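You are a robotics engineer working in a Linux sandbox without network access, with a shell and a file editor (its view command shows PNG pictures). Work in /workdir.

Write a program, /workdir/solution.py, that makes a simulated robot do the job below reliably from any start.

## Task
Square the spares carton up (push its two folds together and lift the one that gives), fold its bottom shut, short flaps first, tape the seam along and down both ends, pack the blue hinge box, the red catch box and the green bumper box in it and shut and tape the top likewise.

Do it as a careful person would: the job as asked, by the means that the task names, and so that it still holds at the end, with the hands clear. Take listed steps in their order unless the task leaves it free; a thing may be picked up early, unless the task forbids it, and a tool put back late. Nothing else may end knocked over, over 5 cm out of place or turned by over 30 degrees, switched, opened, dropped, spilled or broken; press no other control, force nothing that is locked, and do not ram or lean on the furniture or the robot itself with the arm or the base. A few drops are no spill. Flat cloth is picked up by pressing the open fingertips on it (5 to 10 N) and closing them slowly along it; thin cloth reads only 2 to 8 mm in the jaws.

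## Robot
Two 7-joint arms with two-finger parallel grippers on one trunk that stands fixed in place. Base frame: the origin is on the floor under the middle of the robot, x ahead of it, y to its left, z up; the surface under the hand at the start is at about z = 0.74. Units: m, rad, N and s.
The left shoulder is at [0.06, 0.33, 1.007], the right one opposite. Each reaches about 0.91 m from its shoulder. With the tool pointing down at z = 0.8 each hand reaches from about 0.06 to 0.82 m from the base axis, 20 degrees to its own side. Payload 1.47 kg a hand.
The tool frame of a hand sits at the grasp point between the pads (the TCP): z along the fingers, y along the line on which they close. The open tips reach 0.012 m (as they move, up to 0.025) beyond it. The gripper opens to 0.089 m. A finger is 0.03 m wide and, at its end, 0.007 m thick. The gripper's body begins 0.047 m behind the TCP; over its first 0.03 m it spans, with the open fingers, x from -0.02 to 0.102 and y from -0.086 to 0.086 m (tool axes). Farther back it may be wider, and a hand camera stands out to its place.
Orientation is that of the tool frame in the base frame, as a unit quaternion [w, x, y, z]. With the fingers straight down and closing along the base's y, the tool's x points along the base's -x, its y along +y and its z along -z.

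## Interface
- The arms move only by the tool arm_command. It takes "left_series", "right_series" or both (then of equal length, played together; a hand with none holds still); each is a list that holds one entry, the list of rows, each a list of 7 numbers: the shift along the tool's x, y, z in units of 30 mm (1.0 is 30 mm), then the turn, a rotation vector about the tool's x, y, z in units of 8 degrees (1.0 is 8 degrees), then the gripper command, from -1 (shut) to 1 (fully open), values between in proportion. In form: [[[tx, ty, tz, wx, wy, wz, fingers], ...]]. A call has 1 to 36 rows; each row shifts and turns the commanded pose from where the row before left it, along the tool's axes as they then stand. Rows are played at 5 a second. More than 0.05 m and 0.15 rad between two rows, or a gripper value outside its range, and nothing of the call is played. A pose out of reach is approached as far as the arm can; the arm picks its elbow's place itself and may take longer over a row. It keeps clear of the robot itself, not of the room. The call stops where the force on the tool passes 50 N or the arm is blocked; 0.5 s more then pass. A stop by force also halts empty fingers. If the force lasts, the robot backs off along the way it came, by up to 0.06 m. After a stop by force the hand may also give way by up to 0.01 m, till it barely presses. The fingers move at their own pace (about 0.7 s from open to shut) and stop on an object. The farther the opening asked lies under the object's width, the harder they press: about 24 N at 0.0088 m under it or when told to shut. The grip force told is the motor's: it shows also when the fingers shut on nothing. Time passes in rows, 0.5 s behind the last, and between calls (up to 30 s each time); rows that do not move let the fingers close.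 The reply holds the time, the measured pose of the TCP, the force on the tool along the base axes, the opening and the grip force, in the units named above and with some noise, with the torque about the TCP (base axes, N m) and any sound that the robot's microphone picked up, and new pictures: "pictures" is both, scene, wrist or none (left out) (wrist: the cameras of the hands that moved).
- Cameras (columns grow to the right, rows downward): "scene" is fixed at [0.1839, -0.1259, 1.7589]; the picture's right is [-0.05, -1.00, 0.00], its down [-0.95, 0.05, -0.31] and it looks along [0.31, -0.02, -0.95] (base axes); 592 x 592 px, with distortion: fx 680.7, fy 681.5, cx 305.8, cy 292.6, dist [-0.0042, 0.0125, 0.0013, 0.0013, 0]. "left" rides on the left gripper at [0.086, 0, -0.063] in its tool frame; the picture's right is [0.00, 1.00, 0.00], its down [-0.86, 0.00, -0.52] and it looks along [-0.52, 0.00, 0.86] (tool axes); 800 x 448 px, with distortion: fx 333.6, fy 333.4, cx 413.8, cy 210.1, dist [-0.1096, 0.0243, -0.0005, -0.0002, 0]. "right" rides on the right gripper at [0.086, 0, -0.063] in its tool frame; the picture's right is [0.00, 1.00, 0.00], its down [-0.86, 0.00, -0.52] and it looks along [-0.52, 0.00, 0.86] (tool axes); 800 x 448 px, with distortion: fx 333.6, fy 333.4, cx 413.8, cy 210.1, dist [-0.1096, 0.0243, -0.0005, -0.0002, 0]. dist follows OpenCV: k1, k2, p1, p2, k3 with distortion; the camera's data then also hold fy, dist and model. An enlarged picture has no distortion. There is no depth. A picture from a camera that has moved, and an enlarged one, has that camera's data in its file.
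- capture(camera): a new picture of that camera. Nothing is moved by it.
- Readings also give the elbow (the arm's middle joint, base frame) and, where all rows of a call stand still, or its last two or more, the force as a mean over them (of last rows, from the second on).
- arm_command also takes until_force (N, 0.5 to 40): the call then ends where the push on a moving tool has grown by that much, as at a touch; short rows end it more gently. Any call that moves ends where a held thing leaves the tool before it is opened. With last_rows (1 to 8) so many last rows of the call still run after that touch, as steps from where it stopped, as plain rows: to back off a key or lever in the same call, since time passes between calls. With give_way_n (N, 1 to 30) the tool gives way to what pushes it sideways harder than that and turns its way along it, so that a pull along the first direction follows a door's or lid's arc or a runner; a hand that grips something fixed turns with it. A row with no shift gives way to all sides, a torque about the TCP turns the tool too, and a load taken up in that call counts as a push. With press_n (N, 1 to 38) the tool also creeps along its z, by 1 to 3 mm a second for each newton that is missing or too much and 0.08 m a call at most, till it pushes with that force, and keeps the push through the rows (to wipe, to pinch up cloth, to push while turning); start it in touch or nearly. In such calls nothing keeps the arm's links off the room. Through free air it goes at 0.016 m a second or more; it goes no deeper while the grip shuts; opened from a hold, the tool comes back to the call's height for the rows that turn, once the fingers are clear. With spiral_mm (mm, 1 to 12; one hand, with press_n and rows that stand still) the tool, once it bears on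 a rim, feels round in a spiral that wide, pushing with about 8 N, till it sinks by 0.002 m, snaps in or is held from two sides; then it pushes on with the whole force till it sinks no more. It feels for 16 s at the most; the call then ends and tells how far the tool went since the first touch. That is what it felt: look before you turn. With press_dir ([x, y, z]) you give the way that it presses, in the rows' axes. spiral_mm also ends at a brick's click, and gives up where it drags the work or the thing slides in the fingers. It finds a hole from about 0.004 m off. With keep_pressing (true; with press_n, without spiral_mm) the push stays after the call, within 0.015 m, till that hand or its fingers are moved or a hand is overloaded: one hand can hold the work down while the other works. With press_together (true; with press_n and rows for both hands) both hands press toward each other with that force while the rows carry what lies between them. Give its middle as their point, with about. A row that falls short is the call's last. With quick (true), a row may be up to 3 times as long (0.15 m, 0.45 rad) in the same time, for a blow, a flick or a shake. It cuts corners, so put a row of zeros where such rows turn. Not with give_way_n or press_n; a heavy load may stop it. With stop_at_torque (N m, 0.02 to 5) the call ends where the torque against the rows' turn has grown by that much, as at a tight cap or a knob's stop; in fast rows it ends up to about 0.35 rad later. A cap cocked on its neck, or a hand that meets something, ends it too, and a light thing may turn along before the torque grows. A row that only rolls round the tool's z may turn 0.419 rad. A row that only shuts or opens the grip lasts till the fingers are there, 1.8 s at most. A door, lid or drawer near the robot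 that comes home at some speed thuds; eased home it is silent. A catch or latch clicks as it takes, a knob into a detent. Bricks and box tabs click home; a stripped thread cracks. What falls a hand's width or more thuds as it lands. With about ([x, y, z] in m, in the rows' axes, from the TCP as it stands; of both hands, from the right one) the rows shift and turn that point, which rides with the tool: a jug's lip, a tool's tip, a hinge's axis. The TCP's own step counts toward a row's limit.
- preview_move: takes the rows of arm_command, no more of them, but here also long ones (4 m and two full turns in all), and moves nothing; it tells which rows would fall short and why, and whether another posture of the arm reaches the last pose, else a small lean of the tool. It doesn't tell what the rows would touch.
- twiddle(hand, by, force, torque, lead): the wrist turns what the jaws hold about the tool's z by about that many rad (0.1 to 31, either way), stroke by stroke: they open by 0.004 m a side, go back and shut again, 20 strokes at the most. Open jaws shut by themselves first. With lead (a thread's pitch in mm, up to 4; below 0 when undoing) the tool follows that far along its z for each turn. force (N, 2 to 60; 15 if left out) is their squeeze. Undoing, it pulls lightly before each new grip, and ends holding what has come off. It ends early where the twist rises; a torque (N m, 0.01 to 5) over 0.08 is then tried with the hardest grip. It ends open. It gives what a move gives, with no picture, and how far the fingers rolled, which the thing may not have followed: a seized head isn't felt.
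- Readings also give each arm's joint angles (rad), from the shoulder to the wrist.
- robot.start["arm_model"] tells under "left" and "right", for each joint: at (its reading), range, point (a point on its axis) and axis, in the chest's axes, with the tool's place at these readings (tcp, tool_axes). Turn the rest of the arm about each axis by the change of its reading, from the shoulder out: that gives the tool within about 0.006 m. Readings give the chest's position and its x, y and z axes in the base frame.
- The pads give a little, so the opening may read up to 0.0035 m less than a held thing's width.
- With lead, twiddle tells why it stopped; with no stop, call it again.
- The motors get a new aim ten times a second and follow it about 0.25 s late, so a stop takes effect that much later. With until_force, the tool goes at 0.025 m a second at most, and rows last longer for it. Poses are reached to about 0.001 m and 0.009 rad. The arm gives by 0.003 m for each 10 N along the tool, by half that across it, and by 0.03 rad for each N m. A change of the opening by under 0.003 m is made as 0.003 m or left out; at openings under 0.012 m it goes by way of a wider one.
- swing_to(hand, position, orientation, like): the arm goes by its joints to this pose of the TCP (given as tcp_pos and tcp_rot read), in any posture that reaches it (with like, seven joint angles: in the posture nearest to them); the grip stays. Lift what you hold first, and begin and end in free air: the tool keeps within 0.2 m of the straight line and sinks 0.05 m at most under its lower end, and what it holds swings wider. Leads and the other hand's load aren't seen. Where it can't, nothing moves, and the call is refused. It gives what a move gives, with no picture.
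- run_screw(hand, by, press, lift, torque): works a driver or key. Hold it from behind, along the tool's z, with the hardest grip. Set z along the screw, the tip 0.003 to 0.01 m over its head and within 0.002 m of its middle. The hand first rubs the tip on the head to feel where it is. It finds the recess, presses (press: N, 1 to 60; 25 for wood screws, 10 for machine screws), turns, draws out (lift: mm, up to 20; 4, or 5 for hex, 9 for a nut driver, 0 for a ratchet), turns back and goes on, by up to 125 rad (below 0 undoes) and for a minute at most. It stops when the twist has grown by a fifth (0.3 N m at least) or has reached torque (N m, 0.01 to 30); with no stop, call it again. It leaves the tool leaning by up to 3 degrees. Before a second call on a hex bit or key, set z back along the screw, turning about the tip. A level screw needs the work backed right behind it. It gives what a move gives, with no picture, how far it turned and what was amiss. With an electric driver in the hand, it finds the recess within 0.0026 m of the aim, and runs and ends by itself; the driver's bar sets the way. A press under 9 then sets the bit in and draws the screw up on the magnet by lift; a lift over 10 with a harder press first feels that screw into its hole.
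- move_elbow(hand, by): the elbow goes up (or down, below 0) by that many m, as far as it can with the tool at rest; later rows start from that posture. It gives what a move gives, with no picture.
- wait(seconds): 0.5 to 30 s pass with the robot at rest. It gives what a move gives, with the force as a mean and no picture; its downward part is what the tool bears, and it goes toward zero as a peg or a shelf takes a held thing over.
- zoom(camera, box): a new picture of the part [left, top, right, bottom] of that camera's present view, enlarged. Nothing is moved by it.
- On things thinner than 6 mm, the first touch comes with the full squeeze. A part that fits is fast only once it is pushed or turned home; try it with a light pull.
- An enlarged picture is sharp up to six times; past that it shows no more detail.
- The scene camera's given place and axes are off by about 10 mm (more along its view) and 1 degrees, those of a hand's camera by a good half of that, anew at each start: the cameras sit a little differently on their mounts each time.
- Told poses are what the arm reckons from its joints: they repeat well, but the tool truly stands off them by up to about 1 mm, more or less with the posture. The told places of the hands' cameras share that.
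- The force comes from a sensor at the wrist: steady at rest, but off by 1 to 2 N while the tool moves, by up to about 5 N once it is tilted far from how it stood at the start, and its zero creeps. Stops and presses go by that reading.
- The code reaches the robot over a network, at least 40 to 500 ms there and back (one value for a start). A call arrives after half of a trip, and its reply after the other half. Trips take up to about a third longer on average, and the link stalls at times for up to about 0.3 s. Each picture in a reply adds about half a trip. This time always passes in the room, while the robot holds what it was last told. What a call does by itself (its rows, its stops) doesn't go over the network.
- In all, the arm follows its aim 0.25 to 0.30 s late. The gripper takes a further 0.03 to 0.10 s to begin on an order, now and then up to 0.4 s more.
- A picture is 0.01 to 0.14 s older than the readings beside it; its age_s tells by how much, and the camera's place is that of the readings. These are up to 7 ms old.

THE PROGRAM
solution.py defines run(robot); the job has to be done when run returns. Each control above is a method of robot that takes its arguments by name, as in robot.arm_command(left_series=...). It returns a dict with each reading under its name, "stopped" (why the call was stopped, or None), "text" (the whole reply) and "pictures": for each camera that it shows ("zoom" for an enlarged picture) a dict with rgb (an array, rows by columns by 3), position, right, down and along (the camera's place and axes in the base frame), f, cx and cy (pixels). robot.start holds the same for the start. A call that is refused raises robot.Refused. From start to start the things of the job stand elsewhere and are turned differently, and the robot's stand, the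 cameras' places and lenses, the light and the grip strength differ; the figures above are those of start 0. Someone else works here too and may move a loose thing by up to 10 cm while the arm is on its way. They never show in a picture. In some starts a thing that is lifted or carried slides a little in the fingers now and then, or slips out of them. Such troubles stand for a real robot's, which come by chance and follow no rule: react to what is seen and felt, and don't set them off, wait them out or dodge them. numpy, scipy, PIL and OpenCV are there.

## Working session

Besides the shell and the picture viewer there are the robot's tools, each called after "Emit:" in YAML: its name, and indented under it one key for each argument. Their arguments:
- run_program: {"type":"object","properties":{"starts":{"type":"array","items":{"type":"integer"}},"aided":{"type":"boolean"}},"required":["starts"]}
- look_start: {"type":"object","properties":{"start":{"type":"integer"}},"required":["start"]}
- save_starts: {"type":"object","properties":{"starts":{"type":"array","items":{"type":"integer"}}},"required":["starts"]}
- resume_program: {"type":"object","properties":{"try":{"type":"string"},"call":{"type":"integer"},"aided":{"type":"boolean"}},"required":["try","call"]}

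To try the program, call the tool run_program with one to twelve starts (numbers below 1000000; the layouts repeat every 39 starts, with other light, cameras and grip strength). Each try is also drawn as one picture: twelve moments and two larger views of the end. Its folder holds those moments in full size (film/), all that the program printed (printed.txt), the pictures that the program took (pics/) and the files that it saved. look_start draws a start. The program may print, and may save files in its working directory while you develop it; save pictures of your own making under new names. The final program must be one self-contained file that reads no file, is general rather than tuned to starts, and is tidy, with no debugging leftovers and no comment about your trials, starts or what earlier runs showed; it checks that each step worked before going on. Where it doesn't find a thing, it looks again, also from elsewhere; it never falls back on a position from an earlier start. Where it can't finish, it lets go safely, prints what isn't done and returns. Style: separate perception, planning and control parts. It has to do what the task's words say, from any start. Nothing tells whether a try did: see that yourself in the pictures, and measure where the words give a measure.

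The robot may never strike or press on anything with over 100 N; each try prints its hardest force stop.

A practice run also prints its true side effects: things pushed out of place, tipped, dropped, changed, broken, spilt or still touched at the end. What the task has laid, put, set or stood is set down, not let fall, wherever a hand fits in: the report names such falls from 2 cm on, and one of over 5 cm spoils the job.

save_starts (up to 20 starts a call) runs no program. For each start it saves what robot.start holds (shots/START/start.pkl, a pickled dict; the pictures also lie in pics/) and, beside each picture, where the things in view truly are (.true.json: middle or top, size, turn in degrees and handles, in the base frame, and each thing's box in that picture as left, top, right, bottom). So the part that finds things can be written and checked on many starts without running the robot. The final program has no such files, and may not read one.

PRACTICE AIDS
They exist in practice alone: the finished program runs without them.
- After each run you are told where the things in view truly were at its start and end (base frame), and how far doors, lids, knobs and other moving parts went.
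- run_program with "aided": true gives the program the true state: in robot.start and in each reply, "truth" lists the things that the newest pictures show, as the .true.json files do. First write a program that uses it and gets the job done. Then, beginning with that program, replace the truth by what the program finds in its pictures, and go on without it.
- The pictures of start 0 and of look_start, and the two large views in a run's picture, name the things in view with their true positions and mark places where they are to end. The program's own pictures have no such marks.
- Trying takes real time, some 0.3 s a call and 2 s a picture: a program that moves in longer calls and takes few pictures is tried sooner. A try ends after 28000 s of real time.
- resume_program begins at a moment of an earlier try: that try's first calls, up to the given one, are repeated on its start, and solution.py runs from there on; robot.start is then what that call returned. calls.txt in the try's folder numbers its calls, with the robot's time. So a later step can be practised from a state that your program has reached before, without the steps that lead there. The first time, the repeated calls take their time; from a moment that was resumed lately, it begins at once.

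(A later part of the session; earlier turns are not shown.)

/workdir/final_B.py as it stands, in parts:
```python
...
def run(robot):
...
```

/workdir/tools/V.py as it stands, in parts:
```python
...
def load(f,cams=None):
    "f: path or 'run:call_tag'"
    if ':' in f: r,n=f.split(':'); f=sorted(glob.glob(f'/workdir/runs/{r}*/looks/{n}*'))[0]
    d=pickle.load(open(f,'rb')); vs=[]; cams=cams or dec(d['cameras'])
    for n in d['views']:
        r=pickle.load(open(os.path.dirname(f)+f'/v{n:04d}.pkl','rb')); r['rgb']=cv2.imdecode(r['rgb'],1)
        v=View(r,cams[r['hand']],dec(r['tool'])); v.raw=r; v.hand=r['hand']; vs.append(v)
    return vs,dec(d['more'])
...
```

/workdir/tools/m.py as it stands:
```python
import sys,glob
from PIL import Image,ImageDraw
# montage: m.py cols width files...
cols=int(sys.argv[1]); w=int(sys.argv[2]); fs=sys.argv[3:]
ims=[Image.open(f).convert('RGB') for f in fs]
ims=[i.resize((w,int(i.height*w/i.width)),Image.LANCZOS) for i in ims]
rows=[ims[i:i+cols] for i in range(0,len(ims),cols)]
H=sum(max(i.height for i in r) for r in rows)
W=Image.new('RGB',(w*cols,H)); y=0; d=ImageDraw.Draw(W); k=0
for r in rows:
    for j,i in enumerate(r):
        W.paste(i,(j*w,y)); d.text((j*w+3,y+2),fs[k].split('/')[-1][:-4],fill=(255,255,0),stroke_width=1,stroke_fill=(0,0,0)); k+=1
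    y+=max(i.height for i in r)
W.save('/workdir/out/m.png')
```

Emit:
run_program:
  starts: [233,234,235,236,237]

```text
start 233: the program ran to its end; ended at 964 s after 457 calls; force stops 0; side effects: none; picture: runs/107_start233/film.png
truly, at the start (base frame, m): blue hinge box middle [0.531, 0.051, 0.758], turned -76.0 degrees; spares carton inside top [0.567, -0.149, 0.813], turned 171.0 degrees; red catch box middle [0.763, 0.186, 0.759], turned 103.0 degrees; green bumper box middle [0.683, 0.07, 0.754], turned 123.0 degrees; spares carton back top flap middle [0.409, -0.258, 0.751], turned to 0.0 degrees (shut 90.0, open 0.0); spares carton right top flap middle [0.38, -0.249, 0.744], turned to -0.0 degrees (shut 90.0, open 0.0); spares carton back wall middle [0.422, -0.172, 0.751], turned to 178.0 degrees (shut 90.0, open 0.0); spares carton right wall middle [0.392, -0.168, 0.744], turned to 2.0 degrees (shut 90.0, open 0.0); spares carton back bottom flap middle [0.435, -0.087, 0.751], turned to 0.0 degrees (shut 90.0, open 0.0); spares carton front top flap middle [0.547, -0.279, 0.742], turned to 0.0 degrees (shut 90.0, open 0.0); spares carton right bottom flap middle [0.405, -0.086, 0.744], turned to -0.0 degrees (shut 90.0, open 0.0); spares carton left top flap middle [0.578, -0.28, 0.748], turned to 0.0 degrees (shut 90.0, open 0.0); spares carton left wall middle [0.59, -0.198, 0.748], turned to 2.0 degrees (shut 90.0, open 0.0); spares carton front bottom flap middle [0.574, -0.108, 0.742], turned to 0.0 degrees (shut 90.0, open 0.0); spares carton left bottom flap middle [0.603, -0.117, 0.748], turned to 0.0 degrees (shut 90.0, open 0.0)
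truly, at the end (base frame, m): spares carton middle [0.509, -0.235, 0.792], turned -128.0 degrees; spares carton right top flap middle [0.411, -0.244, 0.839], turned to 90.0 degrees (shut 90.0, open 0.0); spares carton right wall middle [0.389, -0.272, 0.792], turned to 89.0 degrees (shut 90.0, open 0.0); spares carton front top flap middle [0.481, -0.213, 0.843], turned to 90.3 degrees (shut 90.0, open 0.0); spares carton back top flap middle [0.423, -0.171, 0.843], turned to 90.3 degrees (shut 90.0, open 0.0); spares carton left top flap middle [0.493, -0.14, 0.839], turned to 90.0 degrees (shut 90.0, open 0.0); red tape gun middle [0.604, -0.502, 0.769], turned 27.0 degrees; spares carton back wall middle [0.395, -0.149, 0.792], turned to 91.0 degrees (shut 90.0, open 0.0); spares carton left wall middle [0.514, -0.112, 0.792], turned to 89.0 degrees (shut 90.0, open 0.0)
truly, parts that move: spares carton back top flap turns from 90 (shut) to 0 (open) degrees: 0 at the start, -89 to 90.3 on the way, 90.3 at the end; spares carton right top flap turns from 90 (shut) to 0 (open) degrees: -0 at the start, -0.1 to 138.5 on the way, 90 at the end; spares carton back wall turns from 90 (shut) to 0 (open) degrees: 178 at the start, 45 to 178 on the way, 91 at the end; spares carton right wall turns from 90 (shut) to 0 (open) degrees: 2 at the start, 2 to 135 on the way, 89 at the end; spares carton back bottom flap turns from 90 (shut) to 0 (open) degrees: 0 at the start, 0 to 90.4 on the way, 90 at the end; spares carton front top flap turns from 90 (shut) to 0 (open) degrees: 0 at the start, -87.7 to 90.3 on the way, 90.3 at the end; spares carton right bottom flap turns from 90 (shut) to 0 (open) degrees: -0 at the start, -0.1 to 150.2 on the way, 89.7 at the end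; spares carton left top flap turns from 90 (shut) to 0 (open) degrees: 0 at the start, 0 to 140.9 on the way, 90 at the end
The carton is packed, and taped at the bottom and the top.

start 234: the program ran to its end; ended at 1260 s after 511 calls; force stops 0; side effects: none; picture: runs/107_start234/film.png
truly, at the start (base frame, m): spares carton middle [0.454, -0.173, 0.742], turned 161.0 degrees; blue hinge box middle [0.481, 0.006, 0.758], turned -152.0 degrees; spares carton inside top [0.468, -0.13, 0.813], turned 161.0 degrees; red catch box middle [0.578, 0.165, 0.759], turned 147.0 degrees; green bumper box middle [0.65, -0.047, 0.754], turned 19.0 degrees; spares carton back bottom flap middle [0.349, -0.046, 0.751], turned to 0.0 degrees (shut 90.0, open 0.0); spares carton left top flap middle [0.456, -0.26, 0.748], turned to 0.0 degrees (shut 90.0, open 0.0); spares carton front top flap middle [0.426, -0.254, 0.742], turned to 0.0 degrees (shut 90.0, open 0.0); spares carton back top flap middle [0.293, -0.209, 0.751], turned to 0.0 degrees (shut 90.0, open 0.0); spares carton left wall middle [0.482, -0.182, 0.748], turned to 2.0 degrees (shut 90.0, open 0.0); spares carton back wall middle [0.321, -0.127, 0.751], turned to 178.0 degrees (shut 90.0, open 0.0); spares carton front bottom flap middle [0.481, -0.091, 0.742], turned to 0.0 degrees (shut 90.0, open 0.0); spares carton left bottom flap middle [0.509, -0.104, 0.748], turned to 0.0 degrees (shut 90.0, open 0.0)
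truly, at the end (base frame, m): spares carton middle [0.5, -0.221, 0.793], turned -128.0 degrees; spares carton right top flap middle [0.402, -0.23, 0.839], turned to 89.8 degrees (shut 90.0, open 0.0); spares carton right wall middle [0.381, -0.259, 0.792], turned to 89.0 degrees (shut 90.0, open 0.0); spares carton front top flap middle [0.472, -0.199, 0.843], turned to 90.1 degrees (shut 90.0, open 0.0); spares carton back top flap middle [0.414, -0.157, 0.843], turned to 90.1 degrees (shut 90.0, open 0.0); spares carton left top flap middle [0.484, -0.126, 0.839], turned to 89.8 degrees (shut 90.0, open 0.0); red tape gun middle [0.532, -0.633, 0.769], turned 39.0 degrees; spares carton back wall middle [0.385, -0.135, 0.792], turned to 91.0 degrees (shut 90.0, open 0.0); spares carton left wall middle [0.505, -0.097, 0.792], turned to 89.0 degrees (shut 90.0, open 0.0)
truly, parts that move: spares carton back bottom flap turns from 90 (shut) to 0 (open) degrees: 0 at the start, 0 to 90.3 on the way, 89.9 at the end; spares carton left top flap turns from 90 (shut) to 0 (open) degrees: 0 at the start, 0 to 140.9 on the way, 89.8 at the end; spares carton front top flap turns from 90 (shut) to 0 (open) degrees: 0 at the start, -86.6 to 90.3 on the way, 90.1 at the end; spares carton back top flap turns from 90 (shut) to 0 (open) degrees: 0 at the start, -87.8 to 90.3 on the way, 90.1 at the end; spares carton left wall turns from 90 (shut) to 0 (open) degrees: 2 at the start, 2 to 134.1 on the way, 89 at the end; spares carton back wall turns from 90 (shut) to 0 (open) degrees: 178 at the start, 45.9 to 178 on the way, 91 at the end; spares carton front bottom flap turns from 90 (shut) to 0 (open) degrees: 0 at the start, -0.1 to 90.4 on the way, 90 at the end; spares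 carton left bottom flap turns from 90 (shut) to 0 (open) degrees: 0 at the start, 0 to 160.1 on the way, 89.7 at the end
The carton is packed, and taped at the bottom and the top.

start 235: the program ran to its end; ended at 1003 s after 401 calls; force stops 0; side effects: none; picture: runs/107_start235/film.png
truly, at the start (base frame, m): spares carton middle [0.59, -0.112, 0.742], turned -78.0 degrees; blue hinge box middle [0.642, 0.242, 0.758], turned -125.0 degrees; spares carton inside top [0.546, -0.121, 0.813], turned -78.0 degrees; red catch box middle [0.759, 0.272, 0.759], turned 149.0 degrees; green bumper box middle [0.694, 0.061, 0.754], turned 129.0 degrees; spares carton left bottom flap middle [0.503, -0.099, 0.748], turned to 0.0 degrees (shut 90.0, open 0.0); spares carton front bottom flap middle [0.505, -0.13, 0.742], turned to 0.0 degrees (shut 90.0, open 0.0); spares carton back bottom flap middle [0.534, -0.267, 0.751], turned to 0.0 degrees (shut 90.0, open 0.0); spares carton left wall middle [0.584, -0.083, 0.748], turned to 2.0 degrees (shut 90.0, open 0.0); spares carton back wall middle [0.618, -0.249, 0.751], turned to 178.0 degrees (shut 90.0, open 0.0); spares carton left top flap middle [0.664, -0.066, 0.748], turned to 0.0 degrees (shut 90.0, open 0.0); spares carton front top flap middle [0.674, -0.094, 0.742], turned to 0.0 degrees (shut 90.0, open 0.0); spares carton back top flap middle [0.703, -0.231, 0.751], turned to 0.0 degrees (shut 90.0, open 0.0)
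truly, at the end (base frame, m): spares carton middle [0.513, -0.234, 0.792], turned -127.0 degrees; spares carton right top flap middle [0.415, -0.244, 0.839], turned to 90.0 degrees (shut 90.0, open 0.0); spares carton right wall middle [0.393, -0.272, 0.792], turned to 89.0 degrees (shut 90.0, open 0.0); spares carton front top flap middle [0.485, -0.213, 0.843], turned to 90.3 degrees (shut 90.0, open 0.0); spares carton back top flap middle [0.426, -0.171, 0.843], turned to 90.3 degrees (shut 90.0, open 0.0); spares carton left top flap middle [0.496, -0.139, 0.839], turned to 90.0 degrees (shut 90.0, open 0.0); spares carton back wall middle [0.397, -0.149, 0.792], turned to 91.0 degrees (shut 90.0, open 0.0); spares carton left wall middle [0.517, -0.111, 0.792], turned to 89.0 degrees (shut 90.0, open 0.0)
truly, parts that move: spares carton left bottom flap turns from 90 (shut) to 0 (open) degrees: 0 at the start, 0 to 140.4 on the way, 89.7 at the end; spares carton front bottom flap turns from 90 (shut) to 0 (open) degrees: 0 at the start, 0 to 90.3 on the way, 90 at the end; spares carton back bottom flap turns from 90 (shut) to 0 (open) degrees: 0 at the start, 0 to 90.4 on the way, 90 at the end; spares carton left wall turns from 90 (shut) to 0 (open) degrees: 2 at the start, 2 to 135 on the way, 89 at the end; spares carton back wall turns from 90 (shut) to 0 (open) degrees: 178 at the start, 45 to 178 on the way, 91 at the end; spares carton left top flap turns from 90 (shut) to 0 (open) degrees: 0 at the start, 0 to 140.9 on the way, 90 at the end; spares carton front top flap turns from 90 (shut) to 0 (open) degrees: 0 at the start, -86.6 to 90.3 on the way, 90.3 at the end; spares carton back top flap turns from 90 (shut) to 0 (open) degrees: 0 at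 the start, -87.9 to 90.3 on the way, 90.3 at the end
The carton is packed, and taped at the bottom and the top.

start 236: the program ran to its end; ended at 1002 s after 456 calls; force stops 0; side effects: none; picture: runs/107_start236/film.png
truly, at the start (base frame, m): spares carton middle [0.549, -0.235, 0.742], turned -137.0 degrees; blue hinge box middle [0.638, 0.032, 0.758], turned -37.0 degrees; spares carton inside top [0.519, -0.202, 0.813], turned -137.0 degrees; red catch box middle [0.712, 0.138, 0.759], turned -170.0 degrees; green bumper box middle [0.511, 0.075, 0.754], turned -41.0 degrees; spares carton back bottom flap middle [0.388, -0.267, 0.751], turned to 0.0 degrees (shut 90.0, open 0.0); spares carton right bottom flap middle [0.369, -0.29, 0.744], turned to -0.0 degrees (shut 90.0, open 0.0); spares carton back wall middle [0.447, -0.33, 0.751], turned to 178.0 degrees (shut 90.0, open 0.0); spares carton front bottom flap middle [0.49, -0.171, 0.742], turned to 0.0 degrees (shut 90.0, open 0.0); spares carton left bottom flap middle [0.515, -0.154, 0.748], turned to 0.0 degrees (shut 90.0, open 0.0); spares carton left wall middle [0.571, -0.214, 0.748], turned to 2.0 degrees (shut 90.0, open 0.0); spares carton back top flap middle [0.506, -0.393, 0.751], turned to 0.0 degrees (shut 90.0, open 0.0); spares carton front top flap middle [0.608, -0.298, 0.742], turned to 0.0 degrees (shut 90.0, open 0.0); spares carton left top flap middle [0.628, -0.274, 0.748], turned to 0.0 degrees (shut 90.0, open 0.0)
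truly, at the end (base frame, m): spares carton middle [0.511, -0.232, 0.792], turned -128.0 degrees; spares carton right top flap middle [0.412, -0.241, 0.839], turned to 90.0 degrees (shut 90.0, open 0.0); spares carton right wall middle [0.391, -0.269, 0.792], turned to 89.0 degrees (shut 90.0, open 0.0); spares carton front top flap middle [0.482, -0.21, 0.843], turned to 90.3 degrees (shut 90.0, open 0.0); spares carton back top flap middle [0.424, -0.168, 0.843], turned to 90.3 degrees (shut 90.0, open 0.0); spares carton left top flap middle [0.494, -0.137, 0.839], turned to 90.0 degrees (shut 90.0, open 0.0); spares carton back wall middle [0.396, -0.146, 0.792], turned to 91.0 degrees (shut 90.0, open 0.0); spares carton left wall middle [0.516, -0.109, 0.792], turned to 89.0 degrees (shut 90.0, open 0.0)
truly, parts that move: spares carton back bottom flap turns from 90 (shut) to 0 (open) degrees: 0 at the start, 0 to 90.4 on the way, 90 at the end; spares carton right bottom flap turns from 90 (shut) to 0 (open) degrees: -0 at the start, -0 to 141.1 on the way, 89.7 at the end; spares carton back wall turns from 90 (shut) to 0 (open) degrees: 178 at the start, 45 to 178 on the way, 91 at the end; spares carton front bottom flap turns from 90 (shut) to 0 (open) degrees: 0 at the start, -0.1 to 90.3 on the way, 90 at the end; spares carton left bottom flap turns from 90 (shut) to 0 (open) degrees: 0 at the start, 0 to 153.2 on the way, 89.7 at the end; spares carton left wall turns from 90 (shut) to 0 (open) degrees: 2 at the start, 2 to 135 on the way, 89 at the end; spares carton back top flap turns from 90 (shut) to 0 (open) degrees: 0 at the start, -88.6 to 90.3 on the way, 90.3 at the end; spares carton front top flap turns from 90 (shut) to 0 (open) degrees: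 0 at the start, -87.6 to 90.3 on the way, 90.3 at the end
The carton is packed, and taped at the bottom and the top.

start 237: the program ran to its end; ended at 1030 s after 448 calls; force stops 0; side effects: none; picture: runs/107_start237/film.png
truly, at the start (base frame, m): spares carton middle [0.593, 0.01, 0.742], turned -78.0 degrees; blue hinge box middle [0.466, 0.181, 0.758], turned 81.0 degrees; spares carton inside top [0.55, 0.001, 0.813], turned -78.0 degrees; red catch box middle [0.74, 0.273, 0.759], turned -170.0 degrees; green bumper box middle [0.799, 0.096, 0.754], turned -101.0 degrees; spares carton back bottom flap middle [0.538, -0.144, 0.751], turned to 0.0 degrees (shut 90.0, open 0.0); spares carton front bottom flap middle [0.509, -0.007, 0.742], turned to 0.0 degrees (shut 90.0, open 0.0); spares carton left bottom flap middle [0.507, 0.023, 0.748], turned to 0.0 degrees (shut 90.0, open 0.0); spares carton back wall middle [0.622, -0.127, 0.751], turned to 178.0 degrees (shut 90.0, open 0.0); spares carton left wall middle [0.587, 0.04, 0.748], turned to 2.0 degrees (shut 90.0, open 0.0); spares carton back top flap middle [0.707, -0.109, 0.751], turned to 0.0 degrees (shut 90.0, open 0.0); spares carton front top flap middle [0.678, 0.028, 0.742], turned to 0.0 degrees (shut 90.0, open 0.0); spares carton left top flap middle [0.668, 0.057, 0.748], turned to 0.0 degrees (shut 90.0, open 0.0)
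truly, at the end (base frame, m): spares carton middle [0.511, -0.233, 0.792], turned -127.0 degrees; spares carton right top flap middle [0.413, -0.243, 0.839], turned to 90.0 degrees (shut 90.0, open 0.0); spares carton right wall middle [0.391, -0.271, 0.792], turned to 89.0 degrees (shut 90.0, open 0.0); spares carton front top flap middle [0.483, -0.212, 0.843], turned to 90.2 degrees (shut 90.0, open 0.0); spares carton back top flap middle [0.424, -0.17, 0.843], turned to 90.3 degrees (shut 90.0, open 0.0); spares carton left top flap middle [0.494, -0.138, 0.839], turned to 90.0 degrees (shut 90.0, open 0.0); spares carton back wall middle [0.396, -0.148, 0.792], turned to 91.0 degrees (shut 90.0, open 0.0); spares carton left wall middle [0.515, -0.11, 0.792], turned to 89.0 degrees (shut 90.0, open 0.0); red tape gun middle [0.688, -0.518, 0.769], turned 4.0 degrees
truly, parts that move: spares carton back bottom flap turns from 90 (shut) to 0 (open) degrees: 0 at the start, 0 to 90.4 on the way, 90 at the end; spares carton front bottom flap turns from 90 (shut) to 0 (open) degrees: 0 at the start, 0 to 90.3 on the way, 90 at the end; spares carton left bottom flap turns from 90 (shut) to 0 (open) degrees: 0 at the start, 0 to 143.8 on the way, 89.7 at the end; spares carton back wall turns from 90 (shut) to 0 (open) degrees: 178 at the start, 45 to 178 on the way, 91 at the end; spares carton left wall turns from 90 (shut) to 0 (open) degrees: 2 at the start, 2 to 135 on the way, 89 at the end; spares carton back top flap turns from 90 (shut) to 0 (open) degrees: 0 at the start, -89 to 90.3 on the way, 90.3 at the end; spares carton front top flap turns from 90 (shut) to 0 (open) degrees: 0 at the start, -87.3 to 90.3 on the way, 90.2 at the end; spares carton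 left top flap turns from 90 (shut) to 0 (open) degrees: 0 at the start, 0 to 140.9 on the way, 90 at the end
The carton is packed, and taped at the bottom and the top.
```

```bash
cd /workdir; cmp solution.py final_B.py
```

```text
(no output)
```

Emit:
run_program:
  starts: [238,239,240,241,242]

```text
start 238: the program ran to its end; ended at 1005 s after 432 calls; force stops 0; side effects: none; picture: runs/108_start238/film.png
truly, at the start (base frame, m): spares carton middle [0.627, -0.221, 0.742], turned -123.0 degrees; blue hinge box middle [0.532, 0.1, 0.758], turned -135.0 degrees; spares carton inside top [0.589, -0.197, 0.813], turned -123.0 degrees; red catch box middle [0.611, -0.026, 0.759], turned 26.0 degrees; green bumper box middle [0.818, 0.024, 0.754], turned 15.0 degrees; spares carton back bottom flap middle [0.479, -0.293, 0.751], turned to 0.0 degrees (shut 90.0, open 0.0); spares carton right bottom flap middle [0.466, -0.32, 0.744], turned to -0.0 degrees (shut 90.0, open 0.0); spares carton back wall middle [0.552, -0.339, 0.751], turned to 178.0 degrees (shut 90.0, open 0.0); spares carton back top flap middle [0.624, -0.386, 0.751], turned to 0.0 degrees (shut 90.0, open 0.0); spares carton front bottom flap middle [0.554, -0.175, 0.742], turned to 0.0 degrees (shut 90.0, open 0.0); spares carton left bottom flap middle [0.574, -0.152, 0.748], turned to 0.0 degrees (shut 90.0, open 0.0); spares carton left wall middle [0.643, -0.196, 0.748], turned to 2.0 degrees (shut 90.0, open 0.0); spares carton front top flap middle [0.7, -0.268, 0.742], turned to 0.0 degrees (shut 90.0, open 0.0); red tape gun middle [0.567, -0.576, 0.769], turned 23.0 degrees; spares carton left top flap middle [0.713, -0.24, 0.748], turned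 to 0.0 degrees (shut 90.0, open 0.0)
truly, at the end (base frame, m): spares carton middle [0.511, -0.235, 0.792], turned -128.0 degrees; spares carton right top flap middle [0.412, -0.244, 0.839], turned to 89.7 degrees (shut 90.0, open 0.0); spares carton right wall middle [0.391, -0.272, 0.792], turned to 89.0 degrees (shut 90.0, open 0.0); spares carton front top flap middle [0.483, -0.213, 0.843], turned to 90.0 degrees (shut 90.0, open 0.0); spares carton back top flap middle [0.424, -0.171, 0.843], turned to 90.1 degrees (shut 90.0, open 0.0); spares carton left top flap middle [0.494, -0.14, 0.839], turned to 89.7 degrees (shut 90.0, open 0.0); red tape gun middle [0.569, -0.579, 0.769], turned 21.0 degrees; spares carton back wall middle [0.396, -0.149, 0.792], turned to 91.0 degrees (shut 90.0, open 0.0); spares carton left wall middle [0.516, -0.111, 0.792], turned to 89.0 degrees (shut 90.0, open 0.0)
truly, parts that move: spares carton back bottom flap turns from 90 (shut) to 0 (open) degrees: 0 at the start, 0 to 90.3 on the way, 90 at the end; spares carton right bottom flap turns from 90 (shut) to 0 (open) degrees: -0 at the start, -0 to 148.7 on the way, 89.7 at the end; spares carton back wall turns from 90 (shut) to 0 (open) degrees: 178 at the start, 45 to 178 on the way, 91 at the end; spares carton back top flap turns from 90 (shut) to 0 (open) degrees: 0 at the start, -88.9 to 90.1 on the way, 90.1 at the end; spares carton front bottom flap turns from 90 (shut) to 0 (open) degrees: 0 at the start, -0.1 to 90.3 on the way, 90 at the end; spares carton left bottom flap turns from 90 (shut) to 0 (open) degrees: 0 at the start, 0 to 145.2 on the way, 89.7 at the end; spares carton left wall turns from 90 (shut) to 0 (open) degrees: 2 at the start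, 2 to 135 on the way, 89 at the end; spares carton front top flap turns from 90 (shut) to 0 (open) degrees: 0 at the start, -88.9 to 90.3 on the way, 90 at the end
The carton is packed, and taped at the bottom and the top.

start 239: the program ran to its end; ended at 1133 s after 440 calls; force stops 0; side effects: none; picture: runs/108_start239/film.png
truly, at the start (base frame, m): spares carton middle [0.595, -0.088, 0.742], turned -104.0 degrees; blue hinge box middle [0.663, 0.1, 0.758], turned -59.0 degrees; spares carton inside top [0.552, -0.077, 0.813], turned -104.0 degrees; red catch box middle [0.77, 0.173, 0.759], turned 117.0 degrees; green bumper box middle [0.652, 0.214, 0.754], turned -99.0 degrees; spares carton back bottom flap middle [0.478, -0.203, 0.751], turned to 0.0 degrees (shut 90.0, open 0.0); spares carton back wall middle [0.562, -0.224, 0.751], turned to 178.0 degrees (shut 90.0, open 0.0); spares carton front bottom flap middle [0.511, -0.067, 0.742], turned to 0.0 degrees (shut 90.0, open 0.0); spares carton left bottom flap middle [0.522, -0.039, 0.748], turned to 0.0 degrees (shut 90.0, open 0.0); spares carton left wall middle [0.602, -0.059, 0.748], turned to 2.0 degrees (shut 90.0, open 0.0); spares carton back top flap middle [0.646, -0.244, 0.751], turned to 0.0 degrees (shut 90.0, open 0.0); spares carton front top flap middle [0.679, -0.108, 0.742], turned to 0.0 degrees (shut 90.0, open 0.0); spares carton left top flap middle [0.682, -0.078, 0.748], turned to 0.0 degrees (shut 90.0, open 0.0)
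truly, at the end (base frame, m): spares carton middle [0.514, -0.233, 0.792], turned -128.0 degrees; spares carton right top flap middle [0.415, -0.242, 0.839], turned to 90.0 degrees (shut 90.0, open 0.0); spares carton right wall middle [0.394, -0.27, 0.792], turned to 89.0 degrees (shut 90.0, open 0.0); spares carton front top flap middle [0.485, -0.211, 0.843], turned to 90.3 degrees (shut 90.0, open 0.0); spares carton back top flap middle [0.427, -0.169, 0.843], turned to 90.3 degrees (shut 90.0, open 0.0); spares carton left top flap middle [0.497, -0.138, 0.839], turned to 90.0 degrees (shut 90.0, open 0.0); spares carton back wall middle [0.399, -0.147, 0.792], turned to 91.0 degrees (shut 90.0, open 0.0); spares carton left wall middle [0.518, -0.11, 0.792], turned to 89.0 degrees (shut 90.0, open 0.0)
truly, parts that move: spares carton back bottom flap turns from 90 (shut) to 0 (open) degrees: 0 at the start, 0 to 90.3 on the way, 90 at the end; spares carton back wall turns from 90 (shut) to 0 (open) degrees: 178 at the start, 45 to 178 on the way, 91 at the end; spares carton front bottom flap turns from 90 (shut) to 0 (open) degrees: 0 at the start, 0 to 90.3 on the way, 90 at the end; spares carton left bottom flap turns from 90 (shut) to 0 (open) degrees: 0 at the start, 0 to 146.9 on the way, 89.7 at the end; spares carton left wall turns from 90 (shut) to 0 (open) degrees: 2 at the start, 2 to 135 on the way, 89 at the end; spares carton back top flap turns from 90 (shut) to 0 (open) degrees: 0 at the start, -89.6 to 90.3 on the way, 90.3 at the end; spares carton front top flap turns from 90 (shut) to 0 (open) degrees: 0 at the start, -88.2 to 90.3 on the way, 90.3 at the end; spares carton left top flap turns from 90 (shut) to 0 (open) degrees: 0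 at the start, 0 to 140.9 on the way, 90 at the end
The carton is packed, and taped at the bottom and the top.

start 240: the program ran to its end; ended at 1091 s after 436 calls; force stops 0; side effects: none; picture: runs/108_start240/film.png
truly, at the start (base frame, m): spares carton middle [0.534, -0.175, 0.742], turned -98.0 degrees; blue hinge box middle [0.59, 0.009, 0.758], turned -94.0 degrees; spares carton inside top [0.49, -0.17, 0.813], turned -98.0 degrees; red catch box middle [0.449, 0.078, 0.759], turned -25.0 degrees; green bumper box middle [0.743, 0.12, 0.754], turned -127.0 degrees; spares carton back bottom flap middle [0.43, -0.303, 0.751], turned to 0.0 degrees (shut 90.0, open 0.0); spares carton back wall middle [0.516, -0.314, 0.751], turned to 178.0 degrees (shut 90.0, open 0.0); spares carton front bottom flap middle [0.449, -0.164, 0.742], turned to 0.0 degrees (shut 90.0, open 0.0); spares carton left bottom flap middle [0.457, -0.135, 0.748], turned to 0.0 degrees (shut 90.0, open 0.0); spares carton left wall middle [0.538, -0.146, 0.748], turned to 2.0 degrees (shut 90.0, open 0.0); spares carton back top flap middle [0.601, -0.325, 0.751], turned to 0.0 degrees (shut 90.0, open 0.0); spares carton front top flap middle [0.62, -0.187, 0.742], turned to 0.0 degrees (shut 90.0, open 0.0); spares carton left top flap middle [0.62, -0.156, 0.748], turned to 0.0 degrees (shut 90.0, open 0.0)
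truly, at the end (base frame, m): spares carton middle [0.514, -0.238, 0.792], turned -128.0 degrees; spares carton right top flap middle [0.415, -0.247, 0.839], turned to 89.9 degrees (shut 90.0, open 0.0); spares carton right wall middle [0.394, -0.275, 0.792], turned to 89.0 degrees (shut 90.0, open 0.0); spares carton front top flap middle [0.486, -0.216, 0.843], turned to 90.2 degrees (shut 90.0, open 0.0); spares carton back top flap middle [0.427, -0.173, 0.843], turned to 90.3 degrees (shut 90.0, open 0.0); spares carton left top flap middle [0.497, -0.143, 0.839], turned to 89.9 degrees (shut 90.0, open 0.0); spares carton back wall middle [0.399, -0.152, 0.792], turned to 91.0 degrees (shut 90.0, open 0.0); spares carton left wall middle [0.519, -0.114, 0.792], turned to 89.0 degrees (shut 90.0, open 0.0); red tape gun middle [0.623, -0.631, 0.769], turned 34.0 degrees
truly, parts that move: spares carton back bottom flap turns from 90 (shut) to 0 (open) degrees: 0 at the start, 0 to 90.4 on the way, 90 at the end; spares carton back wall turns from 90 (shut) to 0 (open) degrees: 178 at the start, 45 to 178 on the way, 91 at the end; spares carton front bottom flap turns from 90 (shut) to 0 (open) degrees: 0 at the start, 0 to 90.4 on the way, 90 at the end; spares carton left bottom flap turns from 90 (shut) to 0 (open) degrees: 0 at the start, 0 to 159.9 on the way, 89.7 at the end; spares carton left wall turns from 90 (shut) to 0 (open) degrees: 2 at the start, 2 to 135 on the way, 89 at the end; spares carton back top flap turns from 90 (shut) to 0 (open) degrees: 0 at the start, -88.4 to 90.3 on the way, 90.3 at the end; spares carton front top flap turns from 90 (shut) to 0 (open) degrees: 0 at the start, -88.7 to 90.3 on the way, 90.2 at the end; spares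 carton left top flap turns from 90 (shut) to 0 (open) degrees: 0 at the start, 0 to 140.9 on the way, 89.9 at the end
The carton is packed, and taped at the bottom and the top.

start 241: the program ran to its end; ended at 1145 s after 467 calls; force stops 0; side effects: none; picture: runs/108_start241/film.png
truly, at the start (base frame, m): spares carton middle [0.633, -0.063, 0.742], turned -97.0 degrees; blue hinge box middle [0.511, 0.124, 0.758], turned 103.0 degrees; spares carton inside top [0.589, -0.058, 0.813], turned -97.0 degrees; red catch box middle [0.803, 0.006, 0.759], turned 106.0 degrees; green bumper box middle [0.7, 0.162, 0.754], turned -70.0 degrees; spares carton back bottom flap middle [0.531, -0.192, 0.751], turned to 0.0 degrees (shut 90.0, open 0.0); spares carton back wall middle [0.617, -0.202, 0.751], turned to 178.0 degrees (shut 90.0, open 0.0); spares carton back top flap middle [0.703, -0.212, 0.751], turned to 0.0 degrees (shut 90.0, open 0.0); red tape gun middle [0.601, -0.513, 0.769], turned 21.0 degrees; spares carton front bottom flap middle [0.547, -0.053, 0.742], turned to 0.0 degrees (shut 90.0, open 0.0); spares carton left bottom flap middle [0.555, -0.024, 0.748], turned to 0.0 degrees (shut 90.0, open 0.0); spares carton left wall middle [0.637, -0.033, 0.748], turned to 2.0 degrees (shut 90.0, open 0.0); spares carton front top flap middle [0.719, -0.073, 0.742], turned to 0.0 degrees (shut 90.0, open 0.0); spares carton left top flap middle [0.718, -0.043, 0.748], turned to 0.0 degrees (shut 90.0, open 0.0); leaflet middle [0.906, -0.295, 0.873], turned -82.0 degrees
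truly, at the end (base frame, m): spares carton middle [0.512, -0.232, 0.792], turned -128.0 degrees; spares carton right top flap middle [0.414, -0.242, 0.839], turned to 90.0 degrees (shut 90.0, open 0.0); spares carton right wall middle [0.392, -0.27, 0.792], turned to 89.0 degrees (shut 90.0, open 0.0); spares carton front top flap middle [0.484, -0.211, 0.843], turned to 90.3 degrees (shut 90.0, open 0.0); spares carton back top flap middle [0.425, -0.168, 0.843], turned to 90.3 degrees (shut 90.0, open 0.0); spares carton left top flap middle [0.495, -0.137, 0.839], turned to 90.0 degrees (shut 90.0, open 0.0); red tape gun middle [0.599, -0.515, 0.769], turned 20.0 degrees; spares carton back wall middle [0.397, -0.147, 0.792], turned to 91.0 degrees (shut 90.0, open 0.0); spares carton left wall middle [0.517, -0.109, 0.792], turned to 89.0 degrees (shut 90.0, open 0.0)
truly, parts that move: spares carton back bottom flap turns from 90 (shut) to 0 (open) degrees: 0 at the start, 0 to 90.3 on the way, 90 at the end; spares carton back wall turns from 90 (shut) to 0 (open) degrees: 178 at the start, 45 to 178 on the way, 91 at the end; spares carton back top flap turns from 90 (shut) to 0 (open) degrees: 0 at the start, -88.8 to 90.3 on the way, 90.3 at the end; spares carton front bottom flap turns from 90 (shut) to 0 (open) degrees: 0 at the start, 0 to 90.3 on the way, 90 at the end; spares carton left bottom flap turns from 90 (shut) to 0 (open) degrees: 0 at the start, 0 to 144.3 on the way, 89.7 at the end; spares carton left wall turns from 90 (shut) to 0 (open) degrees: 2 at the start, 2 to 135 on the way, 89 at the end; spares carton front top flap turns from 90 (shut) to 0 (open) degrees: 0 at the start, -87.3 to 90.3 on the way, 90.3 at the end; spares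 carton left top flap turns from 90 (shut) to 0 (open) degrees: 0 at the start, 0 to 140.9 on the way, 90 at the end
The carton is packed, and taped at the bottom and the top.

start 242: the program ran to its end; ended at 929 s after 414 calls; force stops 0; side effects: none; picture: runs/108_start242/film.png
truly, at the start (base frame, m): spares carton middle [0.643, -0.171, 0.742], turned -94.0 degrees; blue hinge box middle [0.463, 0.015, 0.758], turned -164.0 degrees; spares carton inside top [0.598, -0.169, 0.813], turned -94.0 degrees; red catch box middle [0.714, 0.213, 0.759], turned -61.0 degrees; green bumper box middle [0.654, 0.016, 0.754], turned -41.0 degrees; spares carton front bottom flap middle [0.557, -0.166, 0.742], turned to 0.0 degrees (shut 90.0, open 0.0); spares carton left bottom flap middle [0.562, -0.136, 0.748], turned to 0.0 degrees (shut 90.0, open 0.0); spares carton back bottom flap middle [0.548, -0.306, 0.751], turned to 0.0 degrees (shut 90.0, open 0.0); spares carton right bottom flap middle [0.55, -0.336, 0.744], turned to -0.0 degrees (shut 90.0, open 0.0); spares carton left wall middle [0.645, -0.141, 0.748], turned to 2.0 degrees (shut 90.0, open 0.0); spares carton back wall middle [0.634, -0.311, 0.751], turned to 178.0 degrees (shut 90.0, open 0.0); spares carton right wall middle [0.632, -0.341, 0.744], turned to 2.0 degrees (shut 90.0, open 0.0); spares carton left top flap middle [0.727, -0.147, 0.748], turned to 0.0 degrees (shut 90.0, open 0.0); spares carton front top flap middle [0.729, -0.177, 0.742], turned to 0.0 degrees (shut 90.0, open 0.0); spares carton back top flap middle [0.72, -0.317, 0.751], turned to 0.0 degrees (shut 90.0, open 0.0); spares carton right top flap middle [0.714, -0.346, 0.744],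 turned to -0.0 degrees (shut 90.0, open 0.0)
truly, at the end (base frame, m): spares carton middle [0.512, -0.234, 0.792], turned -128.0 degrees; spares carton right top flap middle [0.414, -0.242, 0.839], turned to 90.0 degrees (shut 90.0, open 0.0); spares carton right wall middle [0.392, -0.271, 0.792], turned to 89.0 degrees (shut 90.0, open 0.0); spares carton front top flap middle [0.484, -0.212, 0.843], turned to 90.3 degrees (shut 90.0, open 0.0); spares carton back top flap middle [0.425, -0.169, 0.843], turned to 90.3 degrees (shut 90.0, open 0.0); spares carton left top flap middle [0.496, -0.139, 0.839], turned to 90.0 degrees (shut 90.0, open 0.0); red tape gun middle [0.614, -0.497, 0.769], turned 24.0 degrees; spares carton back wall middle [0.397, -0.147, 0.792], turned to 91.0 degrees (shut 90.0, open 0.0); spares carton left wall middle [0.517, -0.11, 0.792], turned to 89.0 degrees (shut 90.0, open 0.0)
truly, parts that move: spares carton front bottom flap turns from 90 (shut) to 0 (open) degrees: 0 at the start, 0 to 90.4 on the way, 90 at the end; spares carton left bottom flap turns from 90 (shut) to 0 (open) degrees: 0 at the start, 0 to 144.8 on the way, 89.7 at the end; spares carton back bottom flap turns from 90 (shut) to 0 (open) degrees: 0 at the start, 0 to 90.4 on the way, 90 at the end; spares carton right bottom flap turns from 90 (shut) to 0 (open) degrees: -0 at the start, -0 to 153.2 on the way, 89.7 at the end; spares carton left wall turns from 90 (shut) to 0 (open) degrees: 2 at the start, 2 to 135 on the way, 89 at the end; spares carton back wall turns from 90 (shut) to 0 (open) degrees: 178 at the start, 45 to 178 on the way, 91 at the end; spares carton right wall turns from 90 (shut) to 0 (open) degrees: 2 at the start, 2 to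 135 on the way, 89 at the end; spares carton left top flap turns from 90 (shut) to 0 (open) degrees: 0 at the start, 0 to 140.9 on the way, 90 at the end
The carton is packed, and taped at the bottom and the top.
```

```bash
cd /workdir; python3 tools/judge.py 107 2>&1 | tail -12; cp out/m.png out/j107.png; python3 tools/judge.py 108 2>&1 | tail -12; cp out/m.png out/j108.png; python3 -c "
import cv2,numpy as np
cv2.imwrite('/workdir/out/m.png',np.vstack([cv2.imread('/workdir/out/j107.png'),cv2.imread('/workdir/out/j108.png')]))"
```

```text
107_start233 457 calls 964.4 s | The carton is packed, and taped at the bottom and the top.
      bottom up@281 s=0.71 down [64, 62] bare [0, 0, 0] | upright@506 s=0.71 down [98, 98] bare [0, 0, 0]
107_start234 511 calls 1260.1 s | The carton is packed, and taped at the bottom and the top.
      bottom up@286 s=0.69 down [64, 64] bare [0, 0, 0] | upright@564 s=0.69 down [98, 98] bare [0, 0, 0]
107_start235 401 calls 1003.3 s | The carton is packed, and taped at the bottom and the top.
      bottom up@233 s=0.74 down [64, 62] bare [0, 0, 0] | upright@451 s=0.68 down [98, 98] bare [0, 0, 0]
107_start236 456 calls 1002.1 s | The carton is packed, and taped at the bottom and the top.
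      bottom up@252 s=0.72 down [64, 62] bare [0, 0, 0] | upright@506 s=0.69 down [98, 98] bare [0, 0, 0]
107_start237 448 calls 1029.7 s | The carton is packed, and taped at the bottom and the top.
      bottom up@245 s=0.70 down [64, 62] bare [0, 0, 0] | upright@498 s=0.65 down [98, 98] bare [0, 0, 0]
108_start238 432 calls 1005.3 s | The carton is packed, and taped at the bottom and the top.
      bottom up@264 s=0.71 down [64, 62] bare [0, 0, 0] | upright@480 s=0.68 down [98, 98] bare [0, 0, 0]
108_start239 440 calls 1132.7 s | The carton is packed, and taped at the bottom and the top.
      bottom up@275 s=0.72 down [64, 62] bare [0, 0, 0] | upright@491 s=0.65 down [98, 98] bare [0, 0, 0]
108_start240 436 calls 1091.3 s | The carton is packed, and taped at the bottom and the top.
      bottom up@267 s=0.69 down [64, 62] bare [0, 0, 0] | upright@485 s=0.73 down [98, 98] bare [0, 0, 0]
108_start241 467 calls 1144.9 s | The carton is packed, and taped at the bottom and the top.
      bottom up@286 s=0.69 down [62, 64] bare [0, 0, 0] | upright@517 s=0.68 down [98, 98] bare [0, 0, 0]
108_start242 414 calls 929.1 s | The carton is packed, and taped at the bottom and the top.
      bottom up@244 s=0.71 down [64, 60] bare [0, 0, 0] | upright@463 s=0.64 down [98, 98] bare [0, 0, 0]
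```

View /workdir/out/m.png

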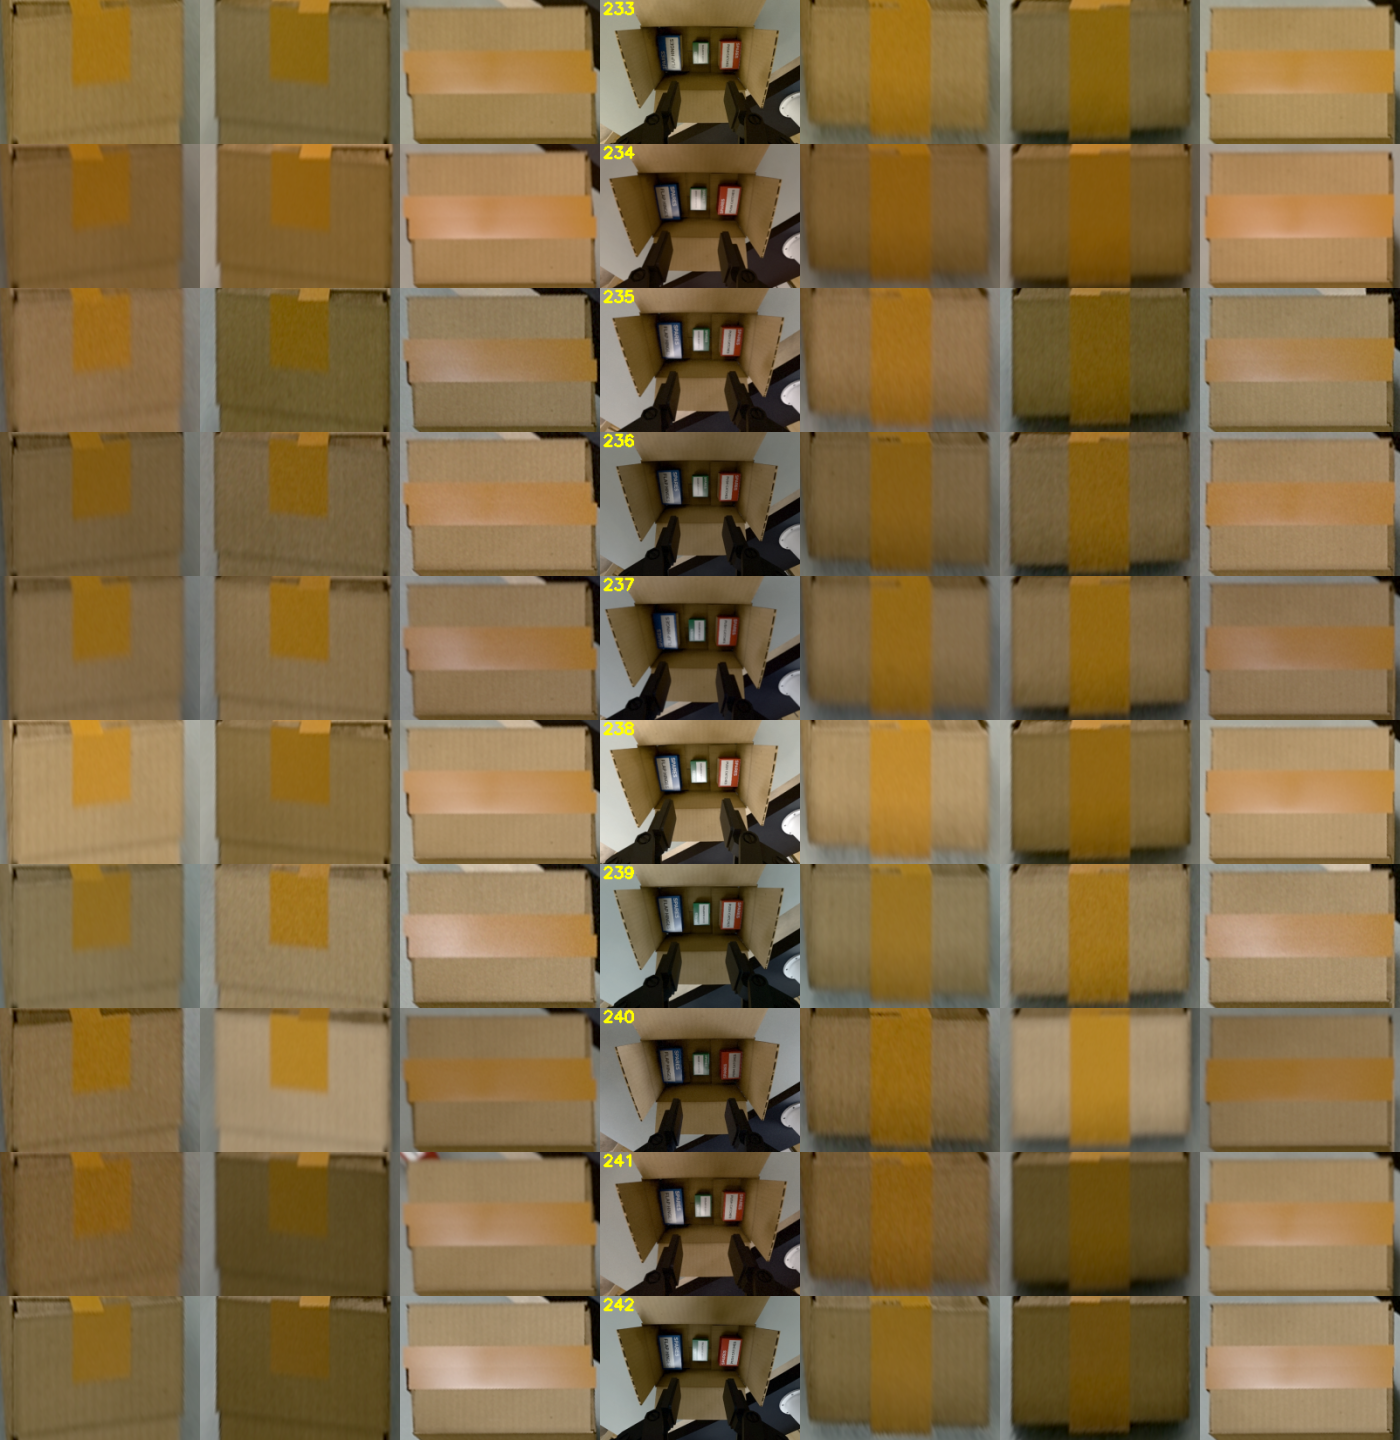

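```bash
cd /workdir && cat > tools/retr.py <<'EOF'
import glob,json,sys,numpy as np
for r in sorted(sum((glob.glob(f'/workdir/runs/{a}*') for a in sys.argv[1:]),[])):
    out=[]
    for f in sorted(glob.glob(r+'/pics/*.json')):
        n,h=f.split('/')[-1][:-5].split('_')
        if h=='scene' or int(n)<20: continue
        j=json.load(open(f)); p=np.array(j['position']); down=j['along'][2]<-.995
        tag='O' if down and abs(p[2]-1.22)<.02 else h[0]
        out.append((int(n),tag))
    s=''.join(t for _,t in out)
    print(r.split('/')[-1],len(s),s,[n for n,t in out if t=='O'])
EOF
python3 tools/retr.py 107 108
```

```text
107_start233 68 llllrlrlllllllllrlrlrlrrrrrrrrrrlrrlrlrlrlrllllllllllllrrrrrrrrrrlrr []
107_start234 85 llllllllllrlrlrlrlrlrlrrrrrrrrrrlrrlrlrlrlrllllllllllllrrrrrrrrrlrOOrlrlrrrrlrOOlrlrr [495, 496, 543, 544]
107_start235 56 llllrlrlrlrlrrrrrrrrrrlrrlrlrlrlrllllllllllrrrrrrrrrrlrr []
107_start236 66 lllllllrlrlrlrlrrrrrrrrrrlrrlrlrlrlrlllllllllllllllllrrrrrrrrrrlrr []
107_start237 71 llllrllllrlrlrlrrrrrrrrrrlrrlrlrlrlrlllrOOlllrOOllllllllllrrrrrrrrrrlrr [323, 324, 343, 344]
108_start238 62 lllllllrrrrlrlrlrlrrrrrrrrrrlrrlrlrlrlrllllllllllrrrrrrrrrrlrr []
108_start239 65 rlllllllrllllllrlrlrlrrrrrrrrrrlrrlrlrlrlrllllllllllrrrrrrrrrrlrr []
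108_start240 64 lllllllrllllrlrlrlrlrrrrrrrrrrlrrlrlrlrlrllllllllllrrrrrrrrrrlrr []
108_start241 75 lllrOOlllrOOllllrrrrlrlrlrlrrrrrrrrrrlrrlrlrlrlrllOOllllllllllrrrrrrrrrrlrr [41, 43, 65, 66, 357, 358]
108_start242 59 lllllllrlrlrlrlrrrrrrrrrrlrrlrlrlrlrllllllllllrrrrrrrrrrlrr []
```

```bash
cd /workdir && python3 - <<'EOF'
import glob,subprocess
def pics(r,lo,hi): return [f for f in sorted(glob.glob(f'/workdir/runs/{r}/pics/*.png')) if lo<=int(f.split('/')[-1][:3])<=hi and 'scene' not in f]
A=pics('107_start234',435,564); print([f.split('/')[-1] for f in A])
subprocess.run(['python3','tools/m.py','5','310']+A)
subprocess.run(['cp','out/m.png','out/a.png'])
B=pics('107_start237',300,360)+pics('108_start241',20,75)+pics('108_start241',340,365); print([f.split('/')[-1] for f in B])
subprocess.run(['python3','tools/m.py','6','260']+B)
EOF
```

```text
['440_right.png', '444_right.png', '448_right.png', '451_right.png', '453_right.png', '461_right.png', '471_right.png', '487_right.png', '491_left.png', '492_right.png', '495_left.png', '496_right.png', '500_right.png', '502_left.png', '503_right.png', '518_left.png', '519_right.png', '523_right.png', '535_right.png', '538_right.png', '540_left.png', '541_right.png', '543_left.png', '544_right.png', '558_left.png', '559_right.png', '561_left.png', '562_right.png', '564_right.png']
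['304_left.png', '305_right.png', '309_left.png', '313_left.png', '320_left.png', '321_right.png', '323_left.png', '324_right.png', '329_left.png', '332_left.png', '340_left.png', '341_right.png', '343_left.png', '344_right.png', '349_left.png', '352_left.png', '025_left.png', '029_left.png', '038_left.png', '039_right.png', '041_left.png', '043_right.png', '048_left.png', '052_left.png', '061_left.png', '062_right.png', '065_left.png', '066_right.png', '071_left.png', '075_left.png', '344_left.png', '345_right.png', '349_left.png', '354_left.png', '357_left.png', '358_right.png', '362_left.png']
```

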